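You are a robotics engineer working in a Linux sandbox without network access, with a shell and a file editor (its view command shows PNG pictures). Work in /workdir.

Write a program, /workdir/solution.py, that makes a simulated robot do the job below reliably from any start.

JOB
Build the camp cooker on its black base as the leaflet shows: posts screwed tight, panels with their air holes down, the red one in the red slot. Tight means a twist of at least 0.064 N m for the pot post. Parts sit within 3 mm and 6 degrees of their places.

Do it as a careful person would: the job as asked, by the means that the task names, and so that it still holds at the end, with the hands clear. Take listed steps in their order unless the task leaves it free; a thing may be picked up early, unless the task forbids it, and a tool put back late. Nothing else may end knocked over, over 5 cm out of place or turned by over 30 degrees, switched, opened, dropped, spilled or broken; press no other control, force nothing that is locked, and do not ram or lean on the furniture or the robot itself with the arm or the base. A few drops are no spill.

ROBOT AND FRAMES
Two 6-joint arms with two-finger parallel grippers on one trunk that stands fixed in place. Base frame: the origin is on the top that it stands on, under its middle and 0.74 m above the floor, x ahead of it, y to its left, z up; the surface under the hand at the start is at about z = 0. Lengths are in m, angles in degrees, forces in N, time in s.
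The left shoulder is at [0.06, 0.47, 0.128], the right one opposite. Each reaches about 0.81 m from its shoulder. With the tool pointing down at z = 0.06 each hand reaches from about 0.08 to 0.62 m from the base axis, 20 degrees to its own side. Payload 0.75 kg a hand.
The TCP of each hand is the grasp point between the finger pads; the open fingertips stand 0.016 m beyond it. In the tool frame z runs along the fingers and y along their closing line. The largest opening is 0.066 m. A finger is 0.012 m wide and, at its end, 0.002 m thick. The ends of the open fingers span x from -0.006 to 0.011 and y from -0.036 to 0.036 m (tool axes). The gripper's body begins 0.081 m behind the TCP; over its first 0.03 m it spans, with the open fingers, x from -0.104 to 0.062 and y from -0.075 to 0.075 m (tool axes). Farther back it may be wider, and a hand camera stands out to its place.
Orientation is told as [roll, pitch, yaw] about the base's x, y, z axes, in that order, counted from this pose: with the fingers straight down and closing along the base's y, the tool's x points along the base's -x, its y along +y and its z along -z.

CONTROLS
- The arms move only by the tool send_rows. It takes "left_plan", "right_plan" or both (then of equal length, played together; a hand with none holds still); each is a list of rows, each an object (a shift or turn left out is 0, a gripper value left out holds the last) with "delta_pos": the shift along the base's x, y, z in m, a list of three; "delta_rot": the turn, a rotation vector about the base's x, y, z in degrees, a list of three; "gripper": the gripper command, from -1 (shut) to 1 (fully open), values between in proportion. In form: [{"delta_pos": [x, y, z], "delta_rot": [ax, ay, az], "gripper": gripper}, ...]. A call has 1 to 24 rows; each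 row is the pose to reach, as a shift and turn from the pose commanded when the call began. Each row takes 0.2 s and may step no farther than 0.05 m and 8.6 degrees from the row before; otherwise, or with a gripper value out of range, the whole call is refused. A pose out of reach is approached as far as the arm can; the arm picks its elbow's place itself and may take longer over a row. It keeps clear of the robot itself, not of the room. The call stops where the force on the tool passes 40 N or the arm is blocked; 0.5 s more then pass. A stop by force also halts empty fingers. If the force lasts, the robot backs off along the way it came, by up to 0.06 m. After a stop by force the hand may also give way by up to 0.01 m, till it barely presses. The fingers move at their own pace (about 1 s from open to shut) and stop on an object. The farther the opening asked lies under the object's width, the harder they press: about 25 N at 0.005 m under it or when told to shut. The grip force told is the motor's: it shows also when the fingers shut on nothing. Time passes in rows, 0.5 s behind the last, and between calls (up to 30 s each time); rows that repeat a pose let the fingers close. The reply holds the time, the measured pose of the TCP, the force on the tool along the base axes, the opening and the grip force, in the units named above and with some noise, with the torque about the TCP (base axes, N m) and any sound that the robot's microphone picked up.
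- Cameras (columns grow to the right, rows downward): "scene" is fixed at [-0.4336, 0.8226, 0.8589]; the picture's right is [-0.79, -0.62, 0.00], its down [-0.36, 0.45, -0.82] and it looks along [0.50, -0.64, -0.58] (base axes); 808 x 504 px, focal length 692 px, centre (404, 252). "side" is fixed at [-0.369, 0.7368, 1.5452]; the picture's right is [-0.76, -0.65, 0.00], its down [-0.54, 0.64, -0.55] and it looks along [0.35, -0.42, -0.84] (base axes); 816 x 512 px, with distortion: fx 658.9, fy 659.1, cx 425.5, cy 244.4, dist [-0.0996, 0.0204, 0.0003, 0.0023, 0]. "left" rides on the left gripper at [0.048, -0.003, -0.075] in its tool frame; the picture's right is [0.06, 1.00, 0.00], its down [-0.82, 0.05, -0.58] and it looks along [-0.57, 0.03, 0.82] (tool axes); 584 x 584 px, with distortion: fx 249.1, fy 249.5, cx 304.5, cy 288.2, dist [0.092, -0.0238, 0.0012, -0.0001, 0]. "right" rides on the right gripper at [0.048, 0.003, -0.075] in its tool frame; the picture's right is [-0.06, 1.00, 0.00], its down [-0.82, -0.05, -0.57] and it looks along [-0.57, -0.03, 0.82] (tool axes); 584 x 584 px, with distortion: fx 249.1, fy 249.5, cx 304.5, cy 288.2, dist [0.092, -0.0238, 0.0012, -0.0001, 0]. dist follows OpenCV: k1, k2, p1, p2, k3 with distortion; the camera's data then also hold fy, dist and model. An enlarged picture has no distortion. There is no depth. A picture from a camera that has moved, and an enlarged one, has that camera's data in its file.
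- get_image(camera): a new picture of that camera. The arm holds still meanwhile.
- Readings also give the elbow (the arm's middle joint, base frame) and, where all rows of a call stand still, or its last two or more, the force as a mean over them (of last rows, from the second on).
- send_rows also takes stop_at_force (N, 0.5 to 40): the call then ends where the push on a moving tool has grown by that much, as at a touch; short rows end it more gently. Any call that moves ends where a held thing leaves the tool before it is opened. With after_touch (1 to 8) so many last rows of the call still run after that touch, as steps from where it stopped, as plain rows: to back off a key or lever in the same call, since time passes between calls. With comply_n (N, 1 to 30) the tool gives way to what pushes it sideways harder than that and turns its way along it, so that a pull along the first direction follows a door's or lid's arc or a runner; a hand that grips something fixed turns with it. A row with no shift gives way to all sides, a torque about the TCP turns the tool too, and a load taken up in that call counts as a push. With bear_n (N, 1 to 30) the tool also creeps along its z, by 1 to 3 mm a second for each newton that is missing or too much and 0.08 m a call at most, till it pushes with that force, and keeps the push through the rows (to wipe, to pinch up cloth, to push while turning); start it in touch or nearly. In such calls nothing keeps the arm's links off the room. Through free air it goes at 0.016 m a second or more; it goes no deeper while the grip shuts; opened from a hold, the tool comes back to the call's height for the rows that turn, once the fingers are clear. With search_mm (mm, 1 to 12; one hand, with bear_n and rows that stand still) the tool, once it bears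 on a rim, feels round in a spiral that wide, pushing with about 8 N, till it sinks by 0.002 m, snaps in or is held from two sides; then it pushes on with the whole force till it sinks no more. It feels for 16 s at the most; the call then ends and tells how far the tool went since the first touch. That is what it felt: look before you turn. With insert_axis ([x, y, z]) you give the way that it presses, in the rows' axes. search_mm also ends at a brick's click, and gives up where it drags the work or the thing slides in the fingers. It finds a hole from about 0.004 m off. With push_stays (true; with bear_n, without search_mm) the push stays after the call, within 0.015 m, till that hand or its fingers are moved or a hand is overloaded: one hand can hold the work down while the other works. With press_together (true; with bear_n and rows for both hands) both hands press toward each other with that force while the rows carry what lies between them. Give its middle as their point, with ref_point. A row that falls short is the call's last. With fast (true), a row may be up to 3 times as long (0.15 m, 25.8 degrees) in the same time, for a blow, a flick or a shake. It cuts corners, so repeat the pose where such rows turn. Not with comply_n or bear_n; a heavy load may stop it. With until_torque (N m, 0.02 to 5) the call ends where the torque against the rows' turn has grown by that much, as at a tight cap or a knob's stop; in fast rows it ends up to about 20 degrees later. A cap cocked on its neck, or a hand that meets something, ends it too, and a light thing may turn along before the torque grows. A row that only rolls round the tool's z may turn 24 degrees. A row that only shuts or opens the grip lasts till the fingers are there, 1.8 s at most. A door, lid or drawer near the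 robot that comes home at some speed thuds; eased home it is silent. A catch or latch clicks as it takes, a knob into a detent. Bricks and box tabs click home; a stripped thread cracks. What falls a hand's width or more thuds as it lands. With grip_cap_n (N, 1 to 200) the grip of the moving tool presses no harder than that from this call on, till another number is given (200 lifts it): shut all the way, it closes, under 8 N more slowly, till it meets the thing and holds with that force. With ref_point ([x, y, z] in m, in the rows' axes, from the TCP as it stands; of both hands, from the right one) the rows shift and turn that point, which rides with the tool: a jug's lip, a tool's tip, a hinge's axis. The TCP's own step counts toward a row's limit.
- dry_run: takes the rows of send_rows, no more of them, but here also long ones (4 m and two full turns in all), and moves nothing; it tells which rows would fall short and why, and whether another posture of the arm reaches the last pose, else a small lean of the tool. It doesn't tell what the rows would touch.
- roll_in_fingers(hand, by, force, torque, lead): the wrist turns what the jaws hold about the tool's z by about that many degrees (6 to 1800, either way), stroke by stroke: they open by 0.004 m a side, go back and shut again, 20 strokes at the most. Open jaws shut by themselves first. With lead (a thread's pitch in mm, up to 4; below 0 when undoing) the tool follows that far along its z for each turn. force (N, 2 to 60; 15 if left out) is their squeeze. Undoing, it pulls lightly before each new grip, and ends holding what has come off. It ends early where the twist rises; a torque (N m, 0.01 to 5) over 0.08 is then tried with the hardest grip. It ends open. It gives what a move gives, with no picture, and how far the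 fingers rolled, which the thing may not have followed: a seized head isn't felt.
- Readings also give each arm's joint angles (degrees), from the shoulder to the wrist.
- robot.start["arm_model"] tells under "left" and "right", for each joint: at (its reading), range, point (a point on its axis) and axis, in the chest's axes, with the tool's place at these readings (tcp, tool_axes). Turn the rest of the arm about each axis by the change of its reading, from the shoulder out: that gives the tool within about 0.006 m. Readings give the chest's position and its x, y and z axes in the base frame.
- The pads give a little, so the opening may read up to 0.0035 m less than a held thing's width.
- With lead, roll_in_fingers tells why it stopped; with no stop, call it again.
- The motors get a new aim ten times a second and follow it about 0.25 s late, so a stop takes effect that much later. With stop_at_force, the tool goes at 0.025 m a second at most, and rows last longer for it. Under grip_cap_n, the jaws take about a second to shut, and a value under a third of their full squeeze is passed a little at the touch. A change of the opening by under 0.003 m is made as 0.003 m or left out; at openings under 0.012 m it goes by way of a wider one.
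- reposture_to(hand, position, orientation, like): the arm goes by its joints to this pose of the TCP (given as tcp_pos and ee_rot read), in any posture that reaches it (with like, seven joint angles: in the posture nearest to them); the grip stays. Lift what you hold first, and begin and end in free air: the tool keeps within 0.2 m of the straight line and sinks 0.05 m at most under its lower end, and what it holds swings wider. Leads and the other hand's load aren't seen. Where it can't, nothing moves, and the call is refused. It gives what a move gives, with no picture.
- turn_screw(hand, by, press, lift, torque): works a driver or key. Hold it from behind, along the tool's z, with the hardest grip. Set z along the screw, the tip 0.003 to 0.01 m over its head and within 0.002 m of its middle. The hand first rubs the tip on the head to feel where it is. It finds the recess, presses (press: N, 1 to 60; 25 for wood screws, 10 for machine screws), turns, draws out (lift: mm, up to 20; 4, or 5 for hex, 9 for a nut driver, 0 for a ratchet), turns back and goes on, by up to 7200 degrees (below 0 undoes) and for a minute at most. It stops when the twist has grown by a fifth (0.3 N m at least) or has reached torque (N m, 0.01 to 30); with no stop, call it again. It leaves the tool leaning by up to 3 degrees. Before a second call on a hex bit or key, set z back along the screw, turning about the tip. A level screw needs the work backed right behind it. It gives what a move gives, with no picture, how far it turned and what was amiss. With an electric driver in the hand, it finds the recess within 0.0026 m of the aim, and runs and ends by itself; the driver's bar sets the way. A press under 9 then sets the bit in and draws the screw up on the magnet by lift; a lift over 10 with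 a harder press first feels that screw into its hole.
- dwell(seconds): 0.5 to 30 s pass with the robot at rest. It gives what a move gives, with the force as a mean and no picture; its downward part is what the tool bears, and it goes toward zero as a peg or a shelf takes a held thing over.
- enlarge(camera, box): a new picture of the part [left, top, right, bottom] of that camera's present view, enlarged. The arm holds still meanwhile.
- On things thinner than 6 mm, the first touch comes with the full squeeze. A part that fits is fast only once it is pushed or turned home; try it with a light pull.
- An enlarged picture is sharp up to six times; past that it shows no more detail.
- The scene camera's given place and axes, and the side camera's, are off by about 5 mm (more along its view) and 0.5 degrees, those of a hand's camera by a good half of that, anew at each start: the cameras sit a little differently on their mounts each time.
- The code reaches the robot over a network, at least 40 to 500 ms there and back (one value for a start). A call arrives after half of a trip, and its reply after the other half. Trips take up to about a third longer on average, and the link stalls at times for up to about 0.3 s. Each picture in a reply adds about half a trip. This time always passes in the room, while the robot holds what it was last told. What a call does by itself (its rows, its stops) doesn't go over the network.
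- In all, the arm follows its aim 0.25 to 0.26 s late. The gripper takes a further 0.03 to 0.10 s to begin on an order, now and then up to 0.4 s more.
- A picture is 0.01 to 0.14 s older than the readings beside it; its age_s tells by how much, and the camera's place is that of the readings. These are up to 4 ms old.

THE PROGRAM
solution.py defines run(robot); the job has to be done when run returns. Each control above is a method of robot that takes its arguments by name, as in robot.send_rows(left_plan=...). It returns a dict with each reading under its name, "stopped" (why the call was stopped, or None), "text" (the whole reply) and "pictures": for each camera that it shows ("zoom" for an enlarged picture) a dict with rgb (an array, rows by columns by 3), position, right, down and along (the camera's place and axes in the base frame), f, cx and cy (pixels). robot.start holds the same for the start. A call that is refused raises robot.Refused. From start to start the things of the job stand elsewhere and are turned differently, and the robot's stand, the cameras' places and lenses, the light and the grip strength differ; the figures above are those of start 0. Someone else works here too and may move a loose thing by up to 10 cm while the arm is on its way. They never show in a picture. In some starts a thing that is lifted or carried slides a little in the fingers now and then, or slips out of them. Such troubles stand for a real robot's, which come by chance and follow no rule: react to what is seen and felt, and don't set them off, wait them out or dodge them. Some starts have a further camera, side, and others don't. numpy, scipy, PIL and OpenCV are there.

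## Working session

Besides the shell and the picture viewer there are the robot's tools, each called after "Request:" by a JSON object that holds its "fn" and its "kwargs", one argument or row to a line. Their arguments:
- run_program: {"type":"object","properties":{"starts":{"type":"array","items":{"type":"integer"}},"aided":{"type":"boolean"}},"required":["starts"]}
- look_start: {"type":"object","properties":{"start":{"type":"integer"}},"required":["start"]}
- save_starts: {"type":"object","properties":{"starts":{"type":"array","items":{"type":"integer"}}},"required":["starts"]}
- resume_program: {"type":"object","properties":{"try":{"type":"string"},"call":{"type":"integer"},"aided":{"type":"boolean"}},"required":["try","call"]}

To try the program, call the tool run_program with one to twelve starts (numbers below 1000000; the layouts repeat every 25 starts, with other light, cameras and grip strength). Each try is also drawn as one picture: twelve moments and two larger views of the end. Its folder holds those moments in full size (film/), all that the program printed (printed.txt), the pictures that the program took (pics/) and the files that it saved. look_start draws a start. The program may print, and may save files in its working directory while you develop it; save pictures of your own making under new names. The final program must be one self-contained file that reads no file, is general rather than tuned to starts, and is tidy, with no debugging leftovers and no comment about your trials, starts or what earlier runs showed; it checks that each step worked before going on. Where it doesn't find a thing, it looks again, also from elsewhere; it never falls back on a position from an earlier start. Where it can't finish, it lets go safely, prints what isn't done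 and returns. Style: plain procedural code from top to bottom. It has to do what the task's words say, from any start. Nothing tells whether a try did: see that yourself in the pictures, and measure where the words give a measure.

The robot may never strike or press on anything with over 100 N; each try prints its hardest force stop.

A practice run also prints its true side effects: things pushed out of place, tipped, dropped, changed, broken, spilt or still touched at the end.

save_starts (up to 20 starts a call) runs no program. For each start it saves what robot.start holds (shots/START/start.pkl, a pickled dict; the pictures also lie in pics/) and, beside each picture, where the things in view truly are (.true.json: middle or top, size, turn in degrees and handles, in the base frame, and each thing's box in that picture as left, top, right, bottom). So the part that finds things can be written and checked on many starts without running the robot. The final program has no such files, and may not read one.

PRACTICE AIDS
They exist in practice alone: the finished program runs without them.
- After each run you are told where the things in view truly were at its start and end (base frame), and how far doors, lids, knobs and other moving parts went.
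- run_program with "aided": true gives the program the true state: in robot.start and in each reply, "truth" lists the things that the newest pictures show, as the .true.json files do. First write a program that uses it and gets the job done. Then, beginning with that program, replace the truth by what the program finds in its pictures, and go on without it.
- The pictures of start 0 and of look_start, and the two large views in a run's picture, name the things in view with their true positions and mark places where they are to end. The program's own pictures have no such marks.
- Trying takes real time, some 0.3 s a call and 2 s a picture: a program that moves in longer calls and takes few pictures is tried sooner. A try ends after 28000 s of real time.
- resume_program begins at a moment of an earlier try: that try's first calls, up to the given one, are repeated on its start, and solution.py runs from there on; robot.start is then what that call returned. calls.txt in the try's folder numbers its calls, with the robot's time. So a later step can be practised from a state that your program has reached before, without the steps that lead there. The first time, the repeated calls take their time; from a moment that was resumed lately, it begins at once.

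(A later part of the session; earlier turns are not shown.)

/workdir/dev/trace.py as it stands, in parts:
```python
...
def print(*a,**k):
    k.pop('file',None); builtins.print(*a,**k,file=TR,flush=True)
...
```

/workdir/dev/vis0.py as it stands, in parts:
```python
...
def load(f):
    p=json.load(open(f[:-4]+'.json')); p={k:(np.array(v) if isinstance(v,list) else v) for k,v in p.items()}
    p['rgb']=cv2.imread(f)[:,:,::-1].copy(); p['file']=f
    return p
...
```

```bash
cd /workdir && cat dev/trace.py dev/wrap.py dev/x3.py dev/fits.py
```

```text
# ---- whole-job tracing
import builtins
TR=open('trace.txt','w')
def print(*a,**k):
    k.pop('file',None); builtins.print(*a,**k,file=TR,flush=True)
def say(*a): print(*a); builtins.print(*a)
def now(): return f'c{cell.robot.n} t{cell.reading["clock"]:.0f}'
def F(x): return '['+' '.join(f'{v:.1f}' for v in x)+']'
def err(arm,goal,p): return (gap(true_tool(arm)@shift(*p),goal@shift(*p))*S6)
def _wrap(name,after=None,before=None):
    f=globals()[name]
    def g(*a,**k):
        if before: before(*a,**k)
        r=f(*a,**k)
        if after: after(r,*a,**k)
        return r
    globals()[name]=g
def _moved(tag):
    def h(r,arm,goal,*a,**k):
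        p=a[0] if tag=='settle' and a else PAD
        print(f'   {tag:6s} {now()} off',F(-err(arm,goal,p)),'z %.1f'%(true_tool(arm)[2,3]*1e3),'F',F(arm.force))
    return h
_wrap('creep',_moved('creep')); _wrap('settle',_moved('settle'))
_wrap('set_opening',lambda r,arm,w,**k: print(f'   grip   {now()} {w*1e3:.0f} -> {arm.opening*1e3:.1f} {cell.reading[arm.hand+"_finger_force"]}N'))
_wrap('roll_to',lambda r,arm,part,roll,*a,**k: print(f'   roll   {now()} to {roll/DEG:.0f} at {arm.joints[5]*arm.clockwise/DEG:.0f} off',F(-err(arm,screwing_grip(arm,part,arm.joints[5]*arm.clockwise),PAD)),f'open {arm.opening*1e3:.1f} F',F(arm.force),'Mz',cell.reading[arm.hand+'_moment'][2]))
_wrap('take',before=lambda plan,part: print(f' take {part.thing.name} {now()} {plan.arm.hand} cost {plan.cost:.1f} at',F(plan.start[:3,3]*1e3),'grip',F(apply(plan.grip,PAD)*1e3),f'lean {180-tilt_of(plan.grip)/DEG:.0f}'))
_wrap('put',before=lambda plan,part: print(f' put {now()}',F(plan.seat[:3,3]*1e3)))
_wrap('release',before=lambda plan,part: print(f' release {now()}'))
_wrap('look_for',before=lambda part,last=None: say(f' look_for {part.thing.name} {now()}',None if last is None else F(last[:3,3]*1e3)),after=lambda r,part,last=None: say('   found',F(part.pose[:3,3]*1e3),f'tilt {tilt_of(part.pose)/DEG:.0f}'))
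_wrap('off_seat',lambda r,thing,pose,seat: print(f'   off_seat beside {r[0]*1e3:.1f} above {r[1]*1e3:.1f} tilt {tilt_of(pose)/DEG:.1f}'))
_wrap('is_seated',lambda r,arm,part,seat: (print(f' seated {r} {now()}'),rel(part.thing,seat)))
_wrap('examine',lambda r,views,thing,pose,racked=False: print(f'   examine {thing.name} {racked} {r[0]:.2f}',F(r[1][:3,3]*1e3)))
NAMES={'pot post':POST,'priming pan':PAN,'red can stove':STOVE,'copper filler cover':COVER,'pot ring':RING,'tall windscreen panel':TALL_PANEL,'low windscreen panel':RED_PANEL,'blue brew pot':POT,'blue brew lid':LID}
def rel(name,seat):
    b=[t for t in cell.robot.truth or [] if t['name']=='cooker base']
    if not b: return
    B=shift(*b[0]['centre'][:2],MAT)@spin((b[0]['yaw']+90)*DEG); T=[t for t in cell.robot.truth if NAMES.get(t['name']) is name]
    if T:
        t=min(T,key=lambda t:norm(apply(inv(B),t['centre'])[:2]-seat[:2,3])); print('   TRUTH',name.name,F((apply(inv(B),t['centre'])-seat[:3,3]-[0,0,t['size'][2]/2])*1e3),'yaw',t['yaw'],'tilt',t['tilt'],'base',b[0]['centre'],b[0]['yaw'],'panels',[x['tilt'] for x in cell.robot.truth if 'panel' in x['name'] and x['foot_top_z'][0]>0.015])

_wrap('plan_wedge',lambda r,part,seat: print(f' plan_wedge {now()} {r.arm.hand} cost {r.cost:.1f} pad',F(apply(r.grip,PAD)*1e3),'axis',F(np.degrees(np.arcsin(r.grip[:2,2]))),'room',F(np.sort(clearances(apply(cell.base@r.seat@r.grip,hand_points(part.thing.clear)),obstacles(part)))[:2]*1e3)))
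_wrap('stands_firm',lambda r,part,seat,w: print(f'   firm {r} {now()} lean %.1f yaw %.2f'%(apply(inv(seat)@part.pose,[0,0,part.thing.top])[1]*1e3,wrap(bearing(part.pose[:3,0])-bearing(seat[:3,0]),np.pi)/DEG)))
_wrap('recover',before=lambda plan,part: say(f' RECOVER {part.thing.name} {now()} {__import__("sys").exc_info()[1]!r} open {plan.arm.opening*1e3:.1f}'))
# ======== development wrapper
import pickle, time, os, traceback
np.set_printoptions(precision=2,suppress=True,linewidth=220)
S6=np.array([1e3,1e3,1e3,57.296,57.296,57.296])
LOG=[]; TRUTH={}; NFIT=[0]; DEV=SimpleNamespace(draw=True,save=True,nview=0)
class Proxy:
    def __init__(s,r): s._r=r; s.start=r.start; s.Refused=r.Refused; s.n=0; s.truth=r.start.get('truth')
    def __getattr__(s,name):
        def f(**k):
            r=getattr(s._r,name)(**k); s.n+=1
            if r.get('truth') is not None: s.truth=r['truth']
            LOG.append(dict(n=s.n,name=name,args=k,r={a:b for a,b in r.items() if a!='pictures'}))
            ex=[t for t in r['text'].split('\n') if t.split(':')[0] not in r and 'times;' not in t and t!='taken']
            if ex or r['stopped']: print(f'   [{s.n} {name}]',r['stopped'],ex)
            return r
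        return f
def truth(name,near=None):
    T=[t for t in cell.robot.truth or [] if name in t['name']]
    if near is not None: T=sorted(T,key=lambda t:norm(np.array(t['centre'])-near))[:1]
    return [(t['centre'],t['yaw'],t['tilt']) for t in T]
T0={}
def to_world(p):
    b=T0['cooker base'][0]; return apply(cell.base@inv(shift(b['centre'][0],b['centre'][1],MAT)@spin((b['yaw']+90)*DEG)),p)
def calib_report(arm):
    u=arm.unknowns; print(arm.hand,'base',untwist(cell.base)*S6,'stand',u[:6]*S6,'zero',u[6:12]/DEG,'sag',u[12:18]/DEG,'mount',u[18:]*S6)
    R=np.array([untwist(inv(s.base)@inv(true_tool(arm,s.joints)@true_mount(arm))@cell.base)*S6 for s in arm.sightings])
    print('   n',len(R),'res rms',np.sqrt((R**2).mean(0)),'max',abs(R).max(0))
def packview(v): return dict(hand=v.arm.hand,joints=v.joints,opening=v.opening,dist=v.dist,fx=v.fx,fy=v.fy,cx=v.cx,cy=v.cy,tool=v.tool,camera=v.camera,id=v.id,parts=[(p.thing.name,pose_of(p)) for p in cell.parts])
VIEWS={}; FITS=[]
_mv=make_view
def make_view(arm,picture):
    v=_mv(arm,picture); DEV.nview+=1; v.id=DEV.nview; v.rgb=picture['rgb']; v.call=cell.robot.n; VIEWS[v.id]=dict(packview(v),call=v.call,truth=cell.robot.truth,base=cell.base)
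    if DEV.save: cv2.imwrite(f'v{v.id:03d}.png',picture['rgb'][:,:,::-1])
    return v
def overlay(v,thing,pose,img=None,col=(0,255,0)):
    img=v.rgb[:,:,::-1].copy() if img is None else img; E=showing(v,thing,pose)
    if len(E):
        for u in edge_spots(v,pose,E)[0]: cv2.circle(img,(int(u[0]*16),int(u[1]*16)),18,col,-1,cv2.LINE_AA,4)
    return img
_fp=fit_pose
def fit_pose(views,thing,pose,doubt,reaches=(8,5,3,2),prior=None,pivot=np.eye(4)):
    f=_fp(views,thing,pose,doubt,reaches,prior,pivot); NFIT[0]+=1
    FITS.append(dict(n=NFIT[0],views=[packview(v) for v in views],pivot=pivot,thing=thing.name,pose0=pose,prior=prior,doubt=doubt,pose=f.pose,share=f.share,count=f.count))
    if DEV.draw: print(f'      fit{NFIT[0]} c{cell.robot.n} v{[v.id for v in views]} {thing.name} share {f.share:.2f} n {f.count} at',f.pose[:3,3]*1e3,f'tilt {tilt_of(f.pose)/DEG:.1f} d',gap(pose if prior is None else prior,f.pose)*S6)
    return f
def dev_run(robot,body):
    t0=time.time(); c0=time.process_time()
    for t in robot.start.get('truth') or []: T0.setdefault(t['name'],[]).append(t)
    try: body(Proxy(robot))
    except Exception: traceback.print_exc(file=__import__('sys').stdout)
    print('real',round(time.time()-t0),'cpu',round(time.process_time()-c0))
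    pickle.dump(dict(log=LOG,views=VIEWS,fits=FITS,extra=getattr(DEV,'extra',None),start={a:b for a,b in robot.start.items() if a!='pictures'}),open('log.pkl','wb'))
def checkpoint(name,**more):
    keep={k:v for k,v in vars(cell).items() if k not in('robot','reading')}
    for a in cell.arms: a.lens.rgb=None; a.lens.slopes={}; a.lens.image=np.zeros(a.lens.image.shape[:2]+(0,),np.float32)
    class P(pickle.Pickler):
        def persistent_id(s,o):
            if isinstance(o,SimpleNamespace) and hasattr(o,'edges') and hasattr(o,'hulls'): return o.name
    with open(f'ck_{name}.pkl','wb') as f: P(f).dump(dict(cell=keep,n=cell.robot.n,T0=T0,more=more,nview=DEV.nview))
    print(f'## checkpoint {name} at call {cell.robot.n} clock {cell.reading["clock"]}')
def restore(robot):
    import base64,io,zlib
    class U(pickle.Unpickler):
        def persistent_load(s,n): return [t for t in globals().values() if isinstance(t,SimpleNamespace) and hasattr(t,'hulls') and t.name==n][0]
    d=U(io.BytesIO(zlib.decompress(base64.b64decode(CK)))).load()
    vars(cell).update(d['cell']); cell.robot=robot; robot.n=d['n']; T0.clear(); T0.update(d['T0']); DEV.nview=d['nview']; take_reading(robot.start)
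    return d['more']
def state(arm,tag=''):
    T=true_tool(arm); print(f'  {tag} c{cell.robot.n} t{cell.reading["clock"]} {arm.hand} at',T[:3,3]*1e3,'open',round(arm.opening*1e3,1),'grip',cell.reading[arm.hand+'_finger_force'],'F',arm.force,'M',cell.reading[arm.hand+'_moment'])
def body(robot):
    k=0
    try:
        if CK: k=restore(robot)['k']
        else:
            prepare(robot); say('missing',[p.thing.name for p in cell.parts if p.pose is None]); checkpoint('00',k=0)
        while k<min(len(STEPS),LAST):
            print('==',STEPS[k][0],now()); STEPS[k][1](*STEPS[k][2:]); k+=1; checkpoint('%02d'%k,k=k)
    except (Trouble,robot.Refused) as e:
        say('STOPPED at',k,STEPS[k][0],now(),repr(e)); traceback.print_exc(file=TR); return
    for arm in cell.arms: park(arm)
    say('finished',now())
LAST=99
def run(robot): dev_run(robot,body)
from off import *
# usage: fits.py run cols scale fitnumbers...
run=sys.argv[1]; d=loadrun(run); ims=[]
for n in sys.argv[4:]:
    if n[0]=='v': ims.append(cv2.imread(f'/workdir/runs/{run}/v{int(n[1:]):03d}.png')); continue
    f=[f for f in d['fits'] if f['n']==int(n)][0]; v=loadview(run,f['views'][0]); img=overlay(v,THING(f['thing']),f['pose'])
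    cv2.putText(img,f"{n} {f['thing']} {f['share']:.2f}",(5,20),0,0.7,(255,255,0),2); ims.append(img)
sheet([cv2.resize(i,(584,584)) for i in ims],int(sys.argv[2]),float(sys.argv[3]))
```

```bash
cd /workdir && awk '/^== pot/,/^== lid/' runs/034_start149/trace.txt | cut -c1-220 | head -90
```

```text
== pot c751 t1333
 take pot c751 t1333 right cost 1.1 at [417.3 -340.0 7.5] grip [-20.1 -34.9 58.0] lean 0
   grip   c752 t1336 20 -> 21.6 0.0N
      fit330 c754 v[246] pot share 0.54 n 98 at [ 416.64 -333.25    9.79] tilt 5.4 d [-0.27  2.36  1.47  1.88  0.48  0.04]
      fit331 c754 v[246] pot share 0.85 n 159 at [ 416.64 -339.66    8.83] tilt 0.2 d [-1.67 -2.93  0.19 -2.38  1.69  0.53]
   creep  c755 t1345 off [-0.2 0.5 -1.3 -0.2 0.6 0.1] z 75.4 F [0.0 0.5 -0.2]
   settle c755 t1345 off [-0.2 0.5 -1.3 -0.2 0.6 0.1] z 75.4 F [0.0 0.5 -0.2]
   grip   c756 t1346 0 -> 1.4 25.4N
   creep  c757 t1349 off [-1.1 -0.8 -2.1 -0.1 0.3 0.1] z 104.6 F [-0.5 0.1 -2.6]
      fit332 c758 v[247] pot share 0.33 n 49 at [ 415.68 -341.24   36.18] tilt 0.3 d [ 0.6  -0.6  -1.97 -0.31 -0.55 -1.05]
      fit333 c758 v[247] pot share 0.77 n 114 at [ 414.92 -341.62   38.47] tilt 1.1 d [-0.16 -0.98  0.32  0.7   0.37  2.03]
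      fit334 c758 v[247] pot share 0.79 n 117 at [ 414.9  -341.63   38.48] tilt 1.1 d [-0.17 -1.    0.34  0.7   0.38  2.04]
 put c758 t1349 [0.0 0.0 84.0]
      fit335 c760 v[248] base share 0.90 n 97 at [340.   -50.92   8.99] tilt 0.0 d [ 0.03 -0.07 -0.21  0.02 -0.02 -0.  ]
      fit336 c761 v[249] pot share 0.80 n 119 at [338.77 -49.14 128.83] tilt 0.3 d [-0.14  0.07  0.19  0.08  0.12 -0.02]
   creep  c762 t1357 off [-0.4 0.8 0.8 -0.0 0.3 -0.1] z 184.5 F [2.9 4.0 0.6]
   settle c762 t1357 off [-0.6 0.9 0.9 -0.0 0.3 -0.1] z 184.5 F [2.9 4.0 0.6]
   creep  c763 t1359 off [-0.5 -0.4 -1.8 -0.2 0.3 -0.2] z 169.9 F [3.3 4.4 -0.5]
   off_seat beside 0.4 above 10.3 tilt 0.3
   creep  c764 t1361 off [0.3 0.6 1.8 0.1 0.0 -0.1] z 159.5 F [4.4 3.4 1.7]
   off_seat beside 0.8 above -0.2 tilt 0.1
      fit337 c765 v[250] pot share 0.77 n 114 at [340.23 -50.38  92.78] tilt 0.2 d [-0.12 -0.01 -0.01 -0.01  0.14 -0.07]
      fit338 c765 v[250] pot share 0.78 n 116 at [340.23 -50.38  92.77] tilt 0.2 d [-0.11 -0.01 -0.02 -0.01  0.14 -0.08]
      fit339 c765 v[250] pot share 0.79 n 117 at [340.24 -50.38  92.77] tilt 0.2 d [-0.1  -0.01 -0.02 -0.02  0.13 -0.09]
   off_seat beside 0.5 above -0.2 tilt 0.2
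 release c765 t1361
   creep  c766 t1362 off [-0.2 -0.8 0.3 -0.2 0.0 0.1] z 160.8 F [-0.7 -1.6 -1.6]
   grip   c767 t1364 14 -> 13.5 0.0N
   creep  c768 t1366 off [0.0 -1.4 0.5 0.1 -0.3 -0.1] z 193.9 F [-4.2 -3.5 -1.3]
      fit340 c769 v[251] base share 0.95 n 104 at [340.02 -51.32   9.14] tilt 0.0 d [ 0.16 -0.12 -0.09  0.   -0.03 -0.09]
      fit341 c770 v[252] pot share 0.79 n 145 at [340.5  -51.75  92.84] tilt 0.2 d [ 0.18 -0.65  0.19 -0.44 -0.21 -0.23]
      fit342 c770 v[252] pot share 0.69 n 125 at [338.28 -50.59  91.4 ] tilt 1.9 d [-0.03  0.43 -0.17  0.34 -0.17  0.36]
      fit343 c770 v[252] pot share 0.78 n 143 at [340.5  -51.76  92.84] tilt 0.2 d [ 0.25 -0.5   0.35 -0.32 -0.11 -0.33]
   off_seat beside 0.7 above -0.3 tilt 0.2
 seated True c770 t1366
   TRUTH pot [0.0 -15.0 0.0] yaw -90.0 tilt 0 base [0.336, -0.055, 0.02] -90.0 panels [0, 0, 0, 0, 0, 0]
   off_seat beside 0.7 above -0.3 tilt 0.2
## checkpoint 18 at call 770 clock 1366.2
== lid c770 t1366
```

```bash
cd /workdir && awk '/^== lid/,0' runs/034_start149/trace.txt | cut -c1-200 | head -150
```

```text
== lid c770 t1366
 take lid c770 t1366 left cost 4.0 at [210.0 349.3 7.1] grip [0.0 0.0 23.0] lean 25
   grip   c772 t1373 36 -> 35.6 0.0N
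      fit344 c774 v[253] lid share 0.99 n 90 at [210.   349.14   8.68] tilt 0.2 d [-0.06 -0.02 -0.03  0.2   0.03  0.  ]
   creep  c775 t1380 off [0.5 -1.5 0.5 -0.1 0.2 0.3] z 40.0 F [1.0 -1.0 1.4]
   settle c777 t1382 off [-0.2 0.0 0.8 -0.2 -0.3 -0.2] z 40.3 F [0.5 -1.8 -0.5]
   grip   c778 t1384 0 -> 16.2 25.4N
   creep  c779 t1386 off [-0.5 0.7 -1.3 -0.5 -0.5 -0.1] z 68.3 F [0.6 -0.3 -2.3]
      fit345 c780 v[254] lid share 0.96 n 79 at [209.62 349.28  36.72] tilt 0.5 d [ 0.06 -0.11 -0.23  0.19  0.24  0.01]
 put c780 t1386 [0.3 -0.4 146.8]
      fit346 c783 v[255] base share 0.00 n 0 at [342.95 -51.08   8.74] tilt 0.0 d [0. 0. 0. 0. 0. 0.]
      fit347 c783 v[255] base share 0.00 n 0 at [340.61 -50.7    9.14] tilt 0.0 d [0. 0. 0. 0. 0. 0.]
      fit348 c784 v[256] lid share 0.96 n 79 at [342.09 -49.71 178.47] tilt 1.1 d [-0.02  0.01 -0.   -0.01 -0.07  0.01]
   creep  c785 t1400 off [-0.2 -0.5 -1.7 0.2 0.1 0.1] z 199.1 F [1.8 -5.5 0.7]
   settle c785 t1400 off [-0.2 -0.4 -1.7 0.2 0.1 0.1] z 199.1 F [1.8 -5.5 0.7]
   off_seat beside 0.5 above 11.3 tilt 0.2
   creep  c786 t1401 off [-0.7 0.2 1.1 0.0 0.0 0.1] z 186.8 F [1.9 -5.0 0.0]
   off_seat beside 0.8 above -0.9 tilt 0.0
      fit349 c787 v[257] lid share 0.98 n 80 at [339.52 -51.55 155.23] tilt 0.1 d [ 0.01  0.03  0.06  0.05 -0.    0.  ]
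   off_seat beside 0.8 above -0.7 tilt 0.1
 release c787 t1401
   creep  c788 t1403 off [-0.1 -0.5 -0.7 -0.2 0.1 -0.1] z 187.2 F [1.7 -3.1 0.3]
   grip   c789 t1404 29 -> 29.2 0.2N
   creep  c790 t1407 off [-0.7 0.8 1.0 -0.3 -0.1 -0.1] z 218.2 F [-1.7 3.4 -1.3]
      fit350 c791 v[258] base share 0.98 n 46 at [339.85 -50.43   8.94] tilt 0.0 d [-0.09  0.04 -0.19  0.02 -0.02 -0.02]
      fit351 c792 v[259] lid share 0.98 n 85 at [339.54 -51.95 155.34] tilt 0.1 d [-0.13 -0.11  0.4  -0.14  0.04  0.  ]
   off_seat beside 1.6 above -0.4 tilt 0.1
 seated True c792 t1407
   TRUTH lid [-1.0 -2.0 0.2] yaw -17.0 tilt 0 base [0.336, -0.055, 0.02] -90.0 panels [0, 0, 0, 0, 0, 0]
   off_seat beside 1.6 above -0.4 tilt 0.1
## checkpoint 19 at call 792 clock 1406.6
== the last look at the panels c792 t1407
 plan_wedge c792 t1407 left cost 10.4 pad [0.0 0.0 83.0] axis [1.7 -15.9] room [7.9 8.4]
   grip   c793 t1410 22 -> 22.1 0.0N
      fit352 c796 v[260] base share 0.91 n 109 at [340.11 -50.78   9.02] tilt 0.0 d [ 0.   -0.14  0.5   0.02 -0.03 -0.03]
      fit353 c797 v[261] tall panel share 0.99 n 85 at [379.2   16.79  19.18] tilt 0.1 d [ 0.38 -0.15  0.17  0.01 -0.08  0.58]
   off_seat beside 0.4 above 0.2 tilt 0.1
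 seated True c797 t1418
   TRUTH tall panel [1.0 -0.5 0.5] yaw -30.0 tilt 0 base [0.336, -0.055, 0.02] -90.0 panels [0, 0, 0, 0, 0, 0]
   firm True c797 t1418 lean 0.0 yaw 0.58
   firm True c797 t1418 lean 0.0 yaw 0.58
   firm True c797 t1418 lean 0.0 yaw 0.58
   firm True c797 t1418 lean 0.0 yaw 0.58
   firm True c797 t1418 lean 0.0 yaw 0.58
 plan_wedge c797 t1418 right cost 10.7 pad [-20.0 0.0 83.0] axis [30.5 -5.0] room [9.6 9.9]
   grip   c799 t1427 22 -> 22.4 0.1N
      fit354 c801 v[262] base share 0.86 n 90 at [340.25 -50.83   9.07] tilt 0.0 d [ 0.26 -0.02  0.21 -0.02 -0.03  0.05]
      fit355 c802 v[263] tall panel share 0.96 n 76 at [301.27  16.79  19.13] tilt 0.1 d [ 0.18  0.16  0.07 -0.13 -0.08  0.65]
   off_seat beside 0.2 above 0.1 tilt 0.1
 seated True c802 t1432
   TRUTH tall panel [1.0 0.5 0.5] yaw -150.0 tilt 0 base [0.336, -0.055, 0.02] -90.0 panels [0, 0, 0, 0, 0, 0]
   firm True c802 t1432 lean -0.3 yaw 0.65
   firm True c802 t1432 lean -0.3 yaw 0.65
   firm True c802 t1432 lean -0.3 yaw 0.65
   firm True c802 t1432 lean -0.3 yaw 0.65
   firm True c802 t1432 lean -0.3 yaw 0.65
 plan_wedge c802 t1432 right cost 11.2 pad [-20.0 0.0 83.0] axis [28.5 11.0] room [8.4 9.7]
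   grip   c803 t1435 22 -> 22.4 0.1N
      fit356 c806 v[264] base share 0.95 n 83 at [340.2  -50.82   8.85] tilt 0.1 d [-0.04  0.13  0.03  0.01 -0.06 -0.01]
      fit357 c807 v[265] tall panel share 0.78 n 62 at [418.22 -50.34  18.96] tilt 0.1 d [ 0.02  0.28  0.12  0.04 -0.08  0.63]
      fit358 c807 v[265] tall panel share 0.78 n 62 at [418.22 -50.33  18.96] tilt 0.1 d [ 0.02  0.28  0.11  0.04 -0.08  0.63]
      fit359 c807 v[265] tall panel share 0.78 n 62 at [418.22 -50.33  18.96] tilt 0.1 d [ 0.02  0.28  0.12  0.04 -0.08  0.63]
   off_seat beside 0.3 above 0.1 tilt 0.1
 seated True c807 t1442
   TRUTH tall panel [-0.0 -1.0 0.5] yaw -90.0 tilt 0 base [0.336, -0.055, 0.02] -90.0 panels [0, 0, 0, 0, 0, 0]
   firm True c807 t1442 lean 0.1 yaw 0.63
   firm True c807 t1442 lean 0.1 yaw 0.63
   firm True c807 t1442 lean 0.1 yaw 0.63
   firm True c807 t1442 lean 0.1 yaw 0.63
   firm True c807 t1442 lean 0.1 yaw 0.63
 plan_wedge c807 t1442 right cost 10.2 pad [-20.0 0.0 83.0] axis [28.5 11.0] room [8.8 11.9]
   grip   c808 t1445 22 -> 22.4 0.0N
      fit360 c811 v[266] base share 0.88 n 103 at [339.84 -51.06   8.55] tilt 0.1 d [ 0.31  0.02  0.01 -0.1  -0.01 -0.06]
      fit361 c812 v[267] tall panel share 1.00 n 79 at [ 301.41 -118.96   18.85] tilt 0.1 d [ 0.42 -0.27  0.3  -0.14  0.02  0.53]
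   off_seat beside 0.5 above 0.3 tilt 0.1
 seated True c812 t1454
   TRUTH tall panel [-0.0 -0.5 0.5] yaw -30.0 tilt 0 base [0.336, -0.055, 0.02] -90.0 panels [0, 0, 0, 0, 0, 0]
   firm True c812 t1454 lean 0.2 yaw 0.53
   firm True c812 t1454 lean 0.2 yaw 0.53
   firm True c812 t1454 lean 0.2 yaw 0.53
   firm True c812 t1454 lean 0.2 yaw 0.53
   firm True c812 t1454 lean 0.2 yaw 0.53
 plan_wedge c812 t1454 right cost 12.4 pad [0.0 0.0 83.0] axis [-11.2 14.9] room [7.2 7.5]
   grip   c813 t1457 22 -> 22.4 0.0N
      fit362 c816 v[268] base share 0.89 n 110 at [339.47 -50.8    9.17] tilt 0.0 d [-0.04  0.19  0.18 -0.03  0.02  0.03]
      fit363 c817 v[269] tall panel share 0.95 n 78 at [ 379.37 -117.91   19.24] tilt 0.0 d [ 0.66  0.3   0.07  0.03 -0.01  0.58]
   off_seat beside 0.7 above 0.1 tilt 0.0
 seated True c817 t1464
   TRUTH tall panel [-0.0 -0.5 0.5] yaw -150.0 tilt 0 base [0.336, -0.055, 0.02] -90.0 panels [0, 0, 0, 0, 0, 0]
   firm True c817 t1464 lean -0.1 yaw 0.58
   firm True c817 t1464 lean -0.1 yaw 0.58
   firm True c817 t1464 lean -0.1 yaw 0.58
   firm True c817 t1464 lean -0.1 yaw 0.58
   firm True c817 t1464 lean -0.1 yaw 0.58
 plan_wedge c817 t1464 left cost 21.9 pad [0.0 0.0 43.0] axis [17.3 18.0] room [4.0 4.5]
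   grip   c819 t1472 18 -> 18.1 0.1N
      fit364 c822 v[270] base share 0.73 n 72 at [339.52 -50.4    8.67] tilt 0.1 d [ 0.97 -0.49 -0.38 -0.02  0.08  0.2 ]
      fit365 c823 v[271] red panel share 1.00 n 54 at [261.61 -50.33  18.76] tilt 0.2 d [0.09 0.38 0.09 0.03 0.24 0.53]
   off_seat beside 0.4 above 0.1 tilt 0.2
 seated True c823 t1479
   TRUTH red panel [-0.0 1.0 0.5] yaw -90.0 tilt 0 base [0.336, -0.055, 0.02] -90.0 panels [0, 0, 0, 0, 0, 0]
   firm True c823 t1479 lean 0.3 yaw 0.53
## checkpoint 20 at call 823 clock 1478.6
finished c826 t1487
real 1801 cpu 105
```

```bash
cd /workdir && python3 - <<'E'
import pickle
d=pickle.load(open('runs/034_start149/log.pkl','rb'))
last=None
for e in d['log']:
    if e['n']>=765:
        T=e['r'].get('truth')
        if T:
            p=[(t['centre'],t['yaw'],t['tilt']) for t in T if 'brew pot' in t['name']]
            print(e['n'],e['name'],e['r']['clock'],p, e['r'].get('right_contact_force'),e['r'].get('left_contact_force'))
E
ls runs/034_start149 | grep -v '^v[0-9]' | head -40
```

```text
calls.txt
ck_00.pkl
ck_01.pkl
ck_02.pkl
ck_03.pkl
ck_04.pkl
ck_05.pkl
ck_06.pkl
ck_07.pkl
ck_08.pkl
ck_09.pkl
ck_10.pkl
ck_11.pkl
ck_12.pkl
ck_13.pkl
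ck_14.pkl
ck_15.pkl
ck_16.pkl
ck_17.pkl
ck_18.pkl
ck_19.pkl
ck_20.pkl
film
film.png
log.pkl
pics
printed.txt
solution.py
trace.txtTraceback (most recent call last):
  File "<stdin>", line 9, in <module>
KeyError: 'clock'
```

```bash
cd /workdir && python3 - <<'E'
import pickle
d=pickle.load(open('runs/034_start149/log.pkl','rb'))
last=None
for e in d['log']:
    if e['n']>=765:
        T=e['r'].get('truth')
        if T:
            p=[(t['centre'],t['yaw'],t['tilt']) for t in T if 'brew pot' in t['name']]
            if p!=last: print(e['n'],e['name'],e['r'].get('clock'),p)
            last=p
E
```

```text
765 enlarge None [([0.336, -0.069, 0.128], -90.0, 0)]
766 send_rows 1362.4 [([0.336, -0.07, 0.13], -90.0, 0)]
767 send_rows 1363.9 [([0.336, -0.07, 0.128], -90.0, 0)]
778 send_rows 1384.0 [([0.333, -0.073, 0.128], -98.0, 0)]
786 send_rows 1401.4 [([0.334, -0.071, 0.128], -98.0, 0)]
```

```bash
cd /workdir && python3 - <<'E'
import pickle
d=pickle.load(open('runs/034_start149/log.pkl','rb'))
last=None
for e in d['log']:
    if 765<=e['n']<=790:
        T=e['r'].get('truth')
        p=[(t['centre'],t['yaw'],t['tilt']) for t in T or [] if 'brew pot' in t['name']]
        r=e['r']
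        print(e['n'],e['name'],list(e['args'].keys()),r.get('clock'),p,r.get('right_tcp_pos'),r.get('right_ee_rot'),r.get('right_contact_force'),r.get('right_gripper_width'))
E
sed -n 760,785p runs/034_start149/calls.txt | cut -c1-200
```

```text
765 enlarge ['camera', 'box'] None [([0.336, -0.069, 0.128], -90.0, 0)] None None None None
766 send_rows ['right_plan'] 1362.4 [([0.336, -0.07, 0.13], -90.0, 0)] [0.3726, -0.077, 0.1611] [-0.5, 1.9, 52.6] [-0.7, -1.6, -1.6] 0.0014
767 send_rows ['right_plan'] 1363.9 [([0.336, -0.07, 0.128], -90.0, 0)] [0.3731, -0.0763, 0.1615] [-0.5, 1.5, 52.6] [0.8, 1.9, 0.3] 0.0135
768 send_rows ['right_plan'] 1366.2 [([0.336, -0.07, 0.128], -90.0, 0)] [0.3725, -0.0785, 0.1942] [-0.7, 1.6, 52.5] [-4.2, -3.5, -1.3] 0.0135
769 enlarge ['camera', 'box'] None [([0.336, -0.07, 0.128], -90.0, 0)] None None None None
770 enlarge ['camera', 'box'] None [([0.336, -0.07, 0.128], -90.0, 0)] None None None None
771 send_rows ['right_plan'] 1371.5 [([0.336, -0.07, 0.128], -90.0, 0)] [0.2944, -0.3633, 0.2264] [0.3, 1.3, 24.6] [2.1, 1.5, 0.3] 0.0135
772 send_rows ['left_plan'] 1373.0 [([0.336, -0.07, 0.128], -90.0, 0)] [0.2937, -0.364, 0.2261] [0.4, 1.4, 24.5] [-0.5, 1.5, 0.7] 0.0135
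773 send_rows ['left_plan'] 1376.8 [([0.336, -0.07, 0.128], -90.0, 0)] [0.2935, -0.3642, 0.2259] [0.4, 1.5, 24.5] [0.6, 1.1, 0.1] 0.0135
774 enlarge ['camera', 'box'] None [([0.336, -0.07, 0.128], -90.0, 0)] None None None None
775 send_rows ['left_plan'] 1380.0 [([0.336, -0.07, 0.128], -90.0, 0)] [0.2934, -0.3644, 0.2258] [0.4, 1.5, 24.5] [-0.1, 0.5, -0.5] 0.0135
776 send_rows ['left_plan'] 1381.1 [([0.336, -0.07, 0.128], -90.0, 0)] [0.2934, -0.3645, 0.2258] [0.4, 1.5, 24.5] [0.2, 1.1, 0.5] 0.0135
777 send_rows ['left_plan'] 1382.2 [([0.336, -0.07, 0.128], -90.0, 0)] [0.2933, -0.3645, 0.2257] [0.4, 1.5, 24.4] [0.2, 1.1, 0.1] 0.0135
778 send_rows ['left_plan', 'grip_cap_n'] 1384.0 [([0.333, -0.073, 0.128], -98.0, 0)] [0.2937, -0.3644, 0.2258] [0.4, 1.5, 24.4] [0.2, 0.5, 0.2] 0.0135
779 send_rows ['left_plan'] 1386.1 [([0.333, -0.073, 0.128], -98.0, 0)] [0.2936, -0.3645, 0.2258] [0.4, 1.6, 24.4] [0.6, 0.3, -0.2] 0.0135
780 enlarge ['camera', 'box'] None [([0.333, -0.073, 0.128], -98.0, 0)] None None None None
781 send_rows ['left_plan'] 1392.1 [([0.333, -0.073, 0.128], -98.0, 0)] [0.2935, -0.3647, 0.2257] [0.4, 1.6, 24.4] [1.1, 0.8, 0.5] 0.0135
782 send_rows ['left_plan'] 1397.0 [([0.333, -0.073, 0.128], -98.0, 0)] [0.2934, -0.3648, 0.2257] [0.4, 1.6, 24.4] [0.9, 0.8, 0.6] 0.0135
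783 enlarge ['camera', 'box'] None [([0.333, -0.073, 0.128], -98.0, 0)] None None None None
784 enlarge ['camera', 'box'] None [([0.333, -0.073, 0.128], -98.0, 0)] None None None None
785 send_rows ['left_plan'] 1399.5 [([0.333, -0.073, 0.128], -98.0, 0)] [0.2934, -0.3648, 0.2257] [0.4, 1.6, 24.4] [0.1, -0.1, 0.4] 0.0135
786 send_rows ['left_plan'] 1401.4 [([0.334, -0.071, 0.128], -98.0, 0)] [0.2934, -0.3649, 0.2257] [0.4, 1.6, 24.4] [-0.2, 0.6, 0.3] 0.0135
787 enlarge ['camera', 'box'] None [([0.334, -0.071, 0.128], -98.0, 0)] None None None None
788 send_rows ['left_plan'] 1402.9 [([0.334, -0.071, 0.128], -98.0, 0)] [0.2934, -0.3649, 0.2257] [0.4, 1.6, 24.4] [0.3, 1.4, 0.6] 0.0135
789 send_rows ['left_plan'] 1404.5 [([0.334, -0.071, 0.128], -98.0, 0)] [0.2933, -0.3649, 0.2257] [0.4, 1.6, 24.4] [1.2, -0.3, 0.3] 0.0135
790 send_rows ['left_plan'] 1406.6 [([0.334, -0.071, 0.128], -98.0, 0)] [0.2931, -0.3651, 0.2258] [0.4, 1.6, 24.4] [0.3, -0.1, -0.3] 0.0135
760 1354.6 s enlarge
761 1355.0 s enlarge
762 1356.9 s send_rows
763 1358.9 s send_rows
764 1360.7 s send_rows
765 1360.9 s enlarge
766 1362.4 s send_rows
767 1363.9 s send_rows
768 1366.2 s send_rows
769 1366.5 s enlarge
770 1366.9 s enlarge
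771 1371.5 s send_rows
772 1373.0 s send_rows
773 1376.8 s send_rows
774 1377.0 s enlarge
775 1380.0 s send_rows
776 1381.1 s send_rows
777 1382.2 s send_rows
778 1384.0 s send_rows
779 1386.1 s send_rows
780 1386.3 s enlarge
781 1392.1 s send_rows
782 1397.0 s send_rows
783 1397.2 s enlarge
784 1397.6 s enlarge
785 1399.5 s send_rows
```

```bash
cd /workdir && python3 - <<'E'
import pickle
d=pickle.load(open('runs/034_start149/log.pkl','rb'))
for n in (770,777,778,779,786,823):
    e=d['log'][n-1]
    print(n,e['name'])
    for t in e['r'].get('truth') or []: print('   ',t['name'],t['centre'],t['yaw'],t['tilt'],t.get('foot_top_z'))
print(d['log'][777]['r']['text'][:1500])
E
cat tmp/fall2.py
```

```text
770 enlarge
    priming pan [0.336, -0.056, 0.027] 150.0 0 [0.019, 0.035]
    red can stove [0.337, -0.055, 0.044] -121.0 0 [0.021, 0.066]
    copper filler cover [0.337, -0.054, 0.07] 141.0 0 [0.062, 0.079]
    pot ring [0.335, -0.056, 0.1] 29.0 0 [0.089, 0.111]
    blue brew pot [0.336, -0.07, 0.128] -90.0 0 [0.093, 0.163]
    blue brew lid [0.21, 0.346, 0.024] -167.0 0 [0.009, 0.039]
    low windscreen panel [0.258, -0.054, 0.042] -90.0 0 [0.019, 0.064]
    tall windscreen panel [0.375, -0.123, 0.062] -150.0 0 [0.019, 0.104]
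    tall windscreen panel [0.297, -0.123, 0.062] -30.0 0 [0.019, 0.104]
    tall windscreen panel [0.414, -0.056, 0.062] -90.0 0 [0.019, 0.104]
    tall windscreen panel [0.376, 0.012, 0.062] -30.0 0 [0.019, 0.104]
    tall windscreen panel [0.297, 0.013, 0.062] -150.0 0 [0.019, 0.104]
    pot post [0.312, -0.096, 0.061] -124.0 0 [0.019, 0.102]
    pot post [0.383, -0.056, 0.061] -59.0 0 [0.019, 0.102]
    pot post [0.313, -0.014, 0.061] -121.0 0 [0.019, 0.102]
    cooker base [0.336, -0.055, 0.02] -90.0 0 [0.009, 0.031]
777 send_rows
    priming pan [0.336, -0.056, 0.027] 150.0 0 [0.019, 0.035]
    red can stove [0.337, -0.055, 0.044] -121.0 0 [0.021, 0.066]
    copper filler cover [0.337, -0.054, 0.07] 141.0 0 [0.062, 0.079]
    pot ring [0.335, -0.056, 0.1] 29.0 0 [0.089, 0.111]
    blue brew pot [0.336, -0.07, 0.128] -90.0 0 [0.093, 0.163]
    blue brew lid [0.21, 0.346, 0.024] -167.0 0 [0.009, 0.039]
    low windscreen panel [0.258, -0.054, 0.042] -90.0 0 [0.019, 0.064]
    tall windscreen panel [0.375, -0.123, 0.062] -150.0 0 [0.019, 0.104]
    tall windscreen panel [0.297, -0.123, 0.062] -30.0 0 [0.019, 0.104]
    tall windscreen panel [0.414, -0.056, 0.062] -90.0 0 [0.019, 0.104]
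    tall windscreen panel [0.376, 0.012, 0.062] -30.0 0 [0.019, 0.104]
    tall windscreen panel [0.297, 0.013, 0.062] -150.0 0 [0.019, 0.104]
    pot post [0.312, -0.096, 0.061] -124.0 0 [0.019, 0.102]
    pot post [0.383, -0.056, 0.061] -59.0 0 [0.019, 0.102]
    pot post [0.313, -0.014, 0.061] -121.0 0 [0.019, 0.102]
    cooker base [0.336, -0.055, 0.02] -90.0 0 [0.009, 0.031]
778 send_rows
    priming pan [0.336, -0.056, 0.027] 150.0 0 [0.019, 0.035]
    red can stove [0.337, -0.055, 0.044] -121.0 0 [0.021, 0.066]
    copper filler cover [0.338, -0.054, 0.07] 141.0 0 [0.062, 0.079]
    pot ring [0.336, -0.055, 0.1] 29.0 0 [0.089, 0.111]
    blue brew pot [0.333, -0.073, 0.128] -98.0 0 [0.093, 0.163]
    blue brew lid [0.209, 0.346, 0.024] -167.0 0 [0.009, 0.039]
    low windscreen panel [0.258, -0.054, 0.042] -90.0 0 [0.019, 0.064]
    tall windscreen panel [0.375, -0.123, 0.062] -150.0 0 [0.019, 0.104]
    tall windscreen panel [0.297, -0.123, 0.062] -30.0 0 [0.019, 0.104]
    tall windscreen panel [0.414, -0.056, 0.062] -90.0 0 [0.019, 0.104]
    tall windscreen panel [0.376, 0.012, 0.062] -30.0 0 [0.019, 0.104]
    tall windscreen panel [0.298, 0.013, 0.062] -150.0 0 [0.019, 0.104]
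    pot post [0.312, -0.096, 0.061] -124.0 0 [0.019, 0.102]
    pot post [0.383, -0.056, 0.061] -59.0 0 [0.019, 0.102]
    pot post [0.313, -0.014, 0.061] -120.0 0 [0.019, 0.102]
    cooker base [0.336, -0.055, 0.02] -90.0 0 [0.009, 0.031]
779 send_rows
    priming pan [0.336, -0.056, 0.027] 150.0 0 [0.019, 0.035]
    red can stove [0.337, -0.055, 0.044] -121.0 0 [0.021, 0.066]
    copper filler cover [0.338, -0.054, 0.07] 141.0 0 [0.062, 0.079]
    pot ring [0.336, -0.055, 0.1] 29.0 0 [0.089, 0.111]
    blue brew pot [0.333, -0.073, 0.128] -98.0 0 [0.093, 0.163]
    blue brew lid [0.209, 0.346, 0.052] -167.0 0 [0.037, 0.067]
    low windscreen panel [0.258, -0.054, 0.042] -90.0 0 [0.019, 0.064]
    tall windscreen panel [0.375, -0.123, 0.062] -150.0 0 [0.019, 0.104]
    tall windscreen panel [0.297, -0.123, 0.062] -30.0 0 [0.019, 0.104]
    tall windscreen panel [0.414, -0.056, 0.062] -90.0 0 [0.019, 0.104]
    tall windscreen panel [0.376, 0.012, 0.062] -30.0 0 [0.019, 0.104]
    tall windscreen panel [0.298, 0.013, 0.062] -150.0 0 [0.019, 0.104]
    pot post [0.312, -0.096, 0.061] -124.0 0 [0.019, 0.102]
    pot post [0.383, -0.056, 0.061] -59.0 0 [0.019, 0.102]
    pot post [0.313, -0.014, 0.061] -120.0 0 [0.019, 0.102]
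    cooker base [0.336, -0.055, 0.02] -90.0 0 [0.009, 0.031]
786 send_rows
    priming pan [0.336, -0.056, 0.027] 150.0 0 [0.019, 0.035]
    red can stove [0.337, -0.055, 0.044] -121.0 0 [0.021, 0.066]
    copper filler cover [0.338, -0.054, 0.07] 141.0 0 [0.062, 0.079]
    pot ring [0.336, -0.055, 0.1] 29.0 0 [0.089, 0.111]
    blue brew pot [0.334, -0.071, 0.128] -98.0 0 [0.093, 0.163]
    blue brew lid [0.336, -0.056, 0.171] -17.0 0 [0.156, 0.186]
    low windscreen panel [0.258, -0.054, 0.042] -90.0 0 [0.019, 0.064]
    tall windscreen panel [0.375, -0.123, 0.062] -150.0 0 [0.019, 0.104]
    tall windscreen panel [0.297, -0.123, 0.062] -30.0 0 [0.019, 0.104]
    tall windscreen panel [0.414, -0.056, 0.062] -90.0 0 [0.019, 0.104]
    tall windscreen panel [0.376, 0.012, 0.062] -30.0 0 [0.019, 0.104]
    tall windscreen panel [0.298, 0.013, 0.062] -150.0 0 [0.019, 0.104]
    pot post [0.312, -0.096, 0.061] -124.0 0 [0.019, 0.102]
    pot post [0.383, -0.056, 0.061] -59.0 0 [0.019, 0.102]
    pot post [0.313, -0.014, 0.061] -120.0 0 [0.019, 0.102]
    cooker base [0.336, -0.055, 0.02] -90.0 0 [0.009, 0.031]
823 enlarge
    priming pan [0.336, -0.056, 0.027] 150.0 0 [0.019, 0.035]
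    red can stove [0.337, -0.055, 0.044] -121.0 0 [0.021, 0.066]
    copper filler cover [0.338, -0.054, 0.07] 141.0 0 [0.062, 0.079]
    pot ring [0.336, -0.055, 0.1] 29.0 0 [0.089, 0.111]
    blue brew pot [0.334, -0.071, 0.128] -98.0 0 [0.093, 0.163]
    blue brew lid [0.335, -0.057, 0.171] -17.0 0 [0.156, 0.186]
    low windscreen panel [0.258, -0.054, 0.042] -90.0 0 [0.019, 0.064]
    tall windscreen panel [0.375, -0.123, 0.062] -150.0 0 [0.019, 0.104]
    tall windscreen panel [0.297, -0.123, 0.062] -30.0 0 [0.019, 0.104]
    tall windscreen panel [0.414, -0.056, 0.062] -90.0 0 [0.019, 0.104]
    tall windscreen panel [0.376, 0.012, 0.062] -30.0 0 [0.019, 0.104]
    tall windscreen panel [0.298, 0.013, 0.062] -150.0 0 [0.019, 0.104]
    pot post [0.312, -0.096, 0.061] -124.0 0 [0.019, 0.102]
    pot post [0.383, -0.056, 0.061] -59.0 0 [0.019, 0.102]
    pot post [0.313, -0.014, 0.061] -120.0 0 [0.019, 0.102]
    cooker base [0.336, -0.055, 0.02] -90.0 0 [0.009, 0.031]
clock: 1384.0
left_tcp_pos: [0.2194, 0.3429, 0.0395]
left_ee_rot: [0.1, 24.6, -55.9]
left_contact_force: [2.8, -1.3, 0.0]
left_mean force: [1.52, -1.31, 0.0]
left_moment: [0.07, -0.01, -0.01]
left_gripper_width: 0.0162
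left_finger_force: 25.4
left_joint angles: [43.7, 1.2, 0.0, 132.1, -5.5, 70.9, -9.4]
left_elbow: [0.1079, 0.4239, 0.4269]
right_tcp_pos: [0.2937, -0.3644, 0.2258]
right_ee_rot: [0.4, 1.5, 24.4]
right_contact_force: [0.2, 0.5, 0.2]
right_mean force: [0.54, 0.49, 0.24]
right_moment: [-0.03, -0.03, -0.05]
right_gripper_width: 0.0135
right_finger_force: 0.1
right_joint angles: [24.0, -18.4, 0.0, 109.5, 0.4, 90.4, -0.4]
right_elbow: [0.025, -0.4861, 0.432]
left joints allow a turn about the tool's z of: [160.0, -180.0]
chest position: [0.0, -0.0001, 0.1279]
chest axes: [[1.0, 0.0, 0.0], [0.0, 1.0, 0.0], [0.0, 0.0, 1.0]]
import sys,re,glob; sys.path.insert(0,'/workdir/dev')
from off import *
R=[]
for f in sorted(glob.glob(f'/workdir/runs/{sys.argv[1]}_start*/trace.txt')):
    run=f.split('/')[-2]; d=loadrun(run); t=open(f,errors='ignore').read()
    clock={}; c=0
    for e in d['log']: c=e['r'].get('clock',c); clock[e['n']]=c
    b=[x for x in d['start']['truth'] if x['name']=='cooker base'][0]['centre']
    H={}
    for i,v in d['views'].items():
        for x in v['truth'] or []:
            if 'panel' in x['name'] and 0.015<x['foot_top_z'][0]<0.022:
                a=int(round(np.degrees(np.arctan2(x['centre'][1]-b[1],x['centre'][0]-b[0]))/60))*60%360
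                H.setdefault(a,[]).append((v['call'],x['tilt']))
    firm={int(m.group(1)):(float(m.group(2)),float(m.group(3))) for m in re.finditer(r'firm True c(\d+) t\d+ lean (\S+) yaw (\S+)',t)}
    for a,h in H.items():
        k=0
        while k<len(h):
            if h[k][1]<=2:
                j=k
                while j+1<len(h) and h[j+1][1]<=2: j+=1
                F=[(c,firm[c]) for c in firm if h[k][0]<=c<=h[k][0]+8 and c<=h[j][0]]
                if F: R.append((j+1<len(h),round(clock[h[j][0]]-clock[F[0][0]]),round(clock[h[min(j+1,len(h)-1)][0]]-clock[F[0][0]]),run[-3:],a,[x[1] for x in F]))
                k=j
            k+=1
for r in sorted(R): 
    if r[0]: print(r)
print('stayed',[(r[1],r[5][-1][1]) for r in sorted(R) if not r[0]])
```

```bash
cd /workdir && cat > tmp/jolt.py <<'E'
import pickle,glob,sys,numpy as np
for f in sorted(sum([glob.glob(f'/workdir/runs/{r}_start*/log.pkl') for r in sys.argv[1:]],[])):
    d=pickle.load(open(f,'rb')); prev={}
    b=[x for x in d['start']['truth'] if x['name']=='cooker base'][0]['centre']
    hands={}
    for e in d['log']:
        r=e['r']
        for h in ('left','right'):
            if h+'_tcp_pos' in r: hands[h]=np.array(r[h+'_tcp_pos'])
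        T=r.get('truth') or []
        cur={}
        for t in T:
            c=np.array(t['centre'])
            if np.hypot(*(c-b)[:2])<0.095 and t['foot_top_z'][0]>0.015:
                key=t['name']
                if 'panel' in key or 'post' in key: key+=str(int(round(np.degrees(np.arctan2(c[1]-b[1],c[0]-b[0]))/60))*60%360)
                cur[key]=(c,t['yaw'],t['tilt'],e['n'],min(np.linalg.norm(p-b) for p in hands.values()) if hands else 0)
        for k,v in cur.items():
            if k in prev and prev[k][3]==e['n']-1 and min(v[4],prev[k][4])>0.25 and e['name']=='send_rows':
                dp=(v[0]-prev[k][0])*1e3; dy=(v[1]-prev[k][1]+90)%180-90
                if abs(dp).max()>1.5 or abs(dy)>1.5 or abs(v[2]-prev[k][2])>1.5:
                    print(f.split('/')[-2],e['n'],list(e['args']),k,dp.round(),dy,prev[k][2],v[2])
        prev.update(cur)
E
python3 tmp/jolt.py 032 033 034
```

```text
032_start106 753 ['left_plan', 'grip_cap_n'] tall windscreen panel300 [ 2. -4. -1.] -1.0 0 6
033_start129 516 ['left_plan', 'grip_cap_n'] tall windscreen panel60 [ 3.  4. -1.] 0.0 0 6
033_start133 409 ['left_plan', 'grip_cap_n'] tall windscreen panel300 [ 2. -4. -1.] -1.0 0 6
033_start133 480 ['left_plan', 'grip_cap_n'] tall windscreen panel0 [ 5.  0. -1.] -1.0 0 6
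033_start135 537 ['left_plan', 'grip_cap_n'] tall windscreen panel0 [ 4.  0. -1.] -1.0 0 6
033_start135 580 ['left_plan', 'grip_cap_n'] tall windscreen panel60 [ 3.  4. -1.] -1.0 0 6
033_start136 503 ['left_plan', 'grip_cap_n'] tall windscreen panel240 [ 3.  3. -1.] 0.0 0 6
033_start137 538 ['left_plan', 'grip_cap_n'] tall windscreen panel0 [ 4.  0. -1.] -1.0 0 6
033_start137 703 ['right_plan', 'grip_cap_n'] tall windscreen panel0 [ 4.  0. -1.] -1.0 0 6
034_start141 531 ['left_plan', 'grip_cap_n'] tall windscreen panel240 [ 2.  4. -1.] -1.0 0 6
034_start142 429 ['left_plan', 'grip_cap_n'] tall windscreen panel300 [ 2. -4. -1.] -1.0 0 6
034_start142 675 ['right_plan', 'grip_cap_n'] tall windscreen panel300 [ 2. -4. -1.] -1.0 0 6
034_start144 403 ['left_plan', 'grip_cap_n'] tall windscreen panel300 [ 2. -3. -1.] -1.0 0 6
034_start147 571 ['left_plan', 'grip_cap_n'] tall windscreen panel240 [ 2.  4. -1.] -1.0 0 6
034_start147 637 ['left_plan', 'grip_cap_n'] tall windscreen panel0 [ 4.  0. -1.] -1.0 0 6
034_start149 505 ['left_plan', 'grip_cap_n'] tall windscreen panel240 [ 2.  4. -1.] 0.0 0 6
034_start149 591 ['left_plan', 'grip_cap_n'] tall windscreen panel60 [ 2.  3. -1.] 0.0 0 6
034_start149 778 ['left_plan', 'grip_cap_n'] blue brew pot [-3. -3.  0.] -8.0 0 0
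```

```bash
cd /workdir && grep -l "left the tool" runs/*/trace.txt runs/*/printed.txt 2>/dev/null | head -30; echo; grep -h -B0 "RECOVER" runs/03[2-4]*/trace.txt | cut -c1-160 | head -40; echo; grep -n "left the tool" runs/03*/trace.txt | cut -c1-250
```

```text
runs/031_start101/trace.txt
runs/031_start102/trace.txt
runs/031_start104/trace.txt
runs/034_start141/trace.txt
runs/021_start0/printed.txt

 RECOVER lid c751 t1364 Trouble('the fingers did not get round the lid') open 35.9
--
 RECOVER lid c770 t1400 Trouble('the fingers did not get round the lid') open 35.9
--
 RECOVER lid c789 t1444 Trouble('the fingers did not get round the lid') open 35.9
--
 RECOVER lid c809 t1489 Trouble('the fingers did not get round the lid') open 35.9
--
 RECOVER lid c827 t1524 Trouble('the fingers did not get round the lid') open 35.9
--
 RECOVER lid c849 t1566 Trouble('the fingers did not get round the lid') open 35.9
--
 RECOVER lid c862 t1595 Trouble('the left hand cannot reach [0.16 0.3  0.18]') open 35.9
--
 RECOVER red panel c869 t1317 Trouble('the fingers did not get round the red panel') open 17.7
--
 RECOVER lid c1184 t1695 Lost('the lid is not where it was') open 35.7
--
 RECOVER lid c1208 t1736 Trouble('the lid does not show in the fingers') open 16.1
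--
 RECOVER lid c1235 t1789 Trouble('the lid does not show in the fingers') open 15.9
--
 RECOVER lid c1253 t1827 Lost('the lid is not where it was') open 35.9
--
 RECOVER lid c1265 t1850 Lost('the lid is not where it was') open 35.9
--
 RECOVER lid c1277 t1874 Lost('the lid is not where it was') open 35.9
--
 RECOVER lid c670 t1246 Trouble('the fingers did not get round the lid') open 35.8
--
 RECOVER lid c689 t1285 Trouble('the fingers did not get round the lid') open 35.8
--
 RECOVER lid c702 t1315 Trouble('the left hand cannot reach [0.18 0.33 0.18]') open 35.8
--
 RECOVER ring c331 t638 Lost('the ring is not where it was') open 17.5
--
 RECOVER tall panel c421 t795 Trouble('the tall panel does not show in the fingers') open 0.7
--
 RECOVER tall panel c484 t928 Lost('the tall panel is not where it was') open 22.3
--

runs/031_start101/trace.txt:263:   [174 send_rows] stopped in row 3 (left hand): the held thing left the tool; the commanded pose is now the measured one []
runs/031_start101/trace.txt:429:   [335 send_rows] stopped in row 3 (left hand): the held thing left the tool; the commanded pose is now the measured one []
runs/031_start102/trace.txt:257:   [174 send_rows] stopped in row 3 (left hand): the held thing left the tool; the commanded pose is now the measured one []
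runs/031_start102/trace.txt:353:   [264 send_rows] stopped in row 2 (left hand): the held thing left the tool; the commanded pose is now the measured one []
runs/031_start104/trace.txt:587:   [500 send_rows] stopped in row 3 (left hand): the held thing left the tool; the commanded pose is now the measured one []
runs/034_start141/trace.txt:808:   [532 send_rows] stopped in row 7 (left hand): the held thing left the tool; the commanded pose is now the measured one []
```

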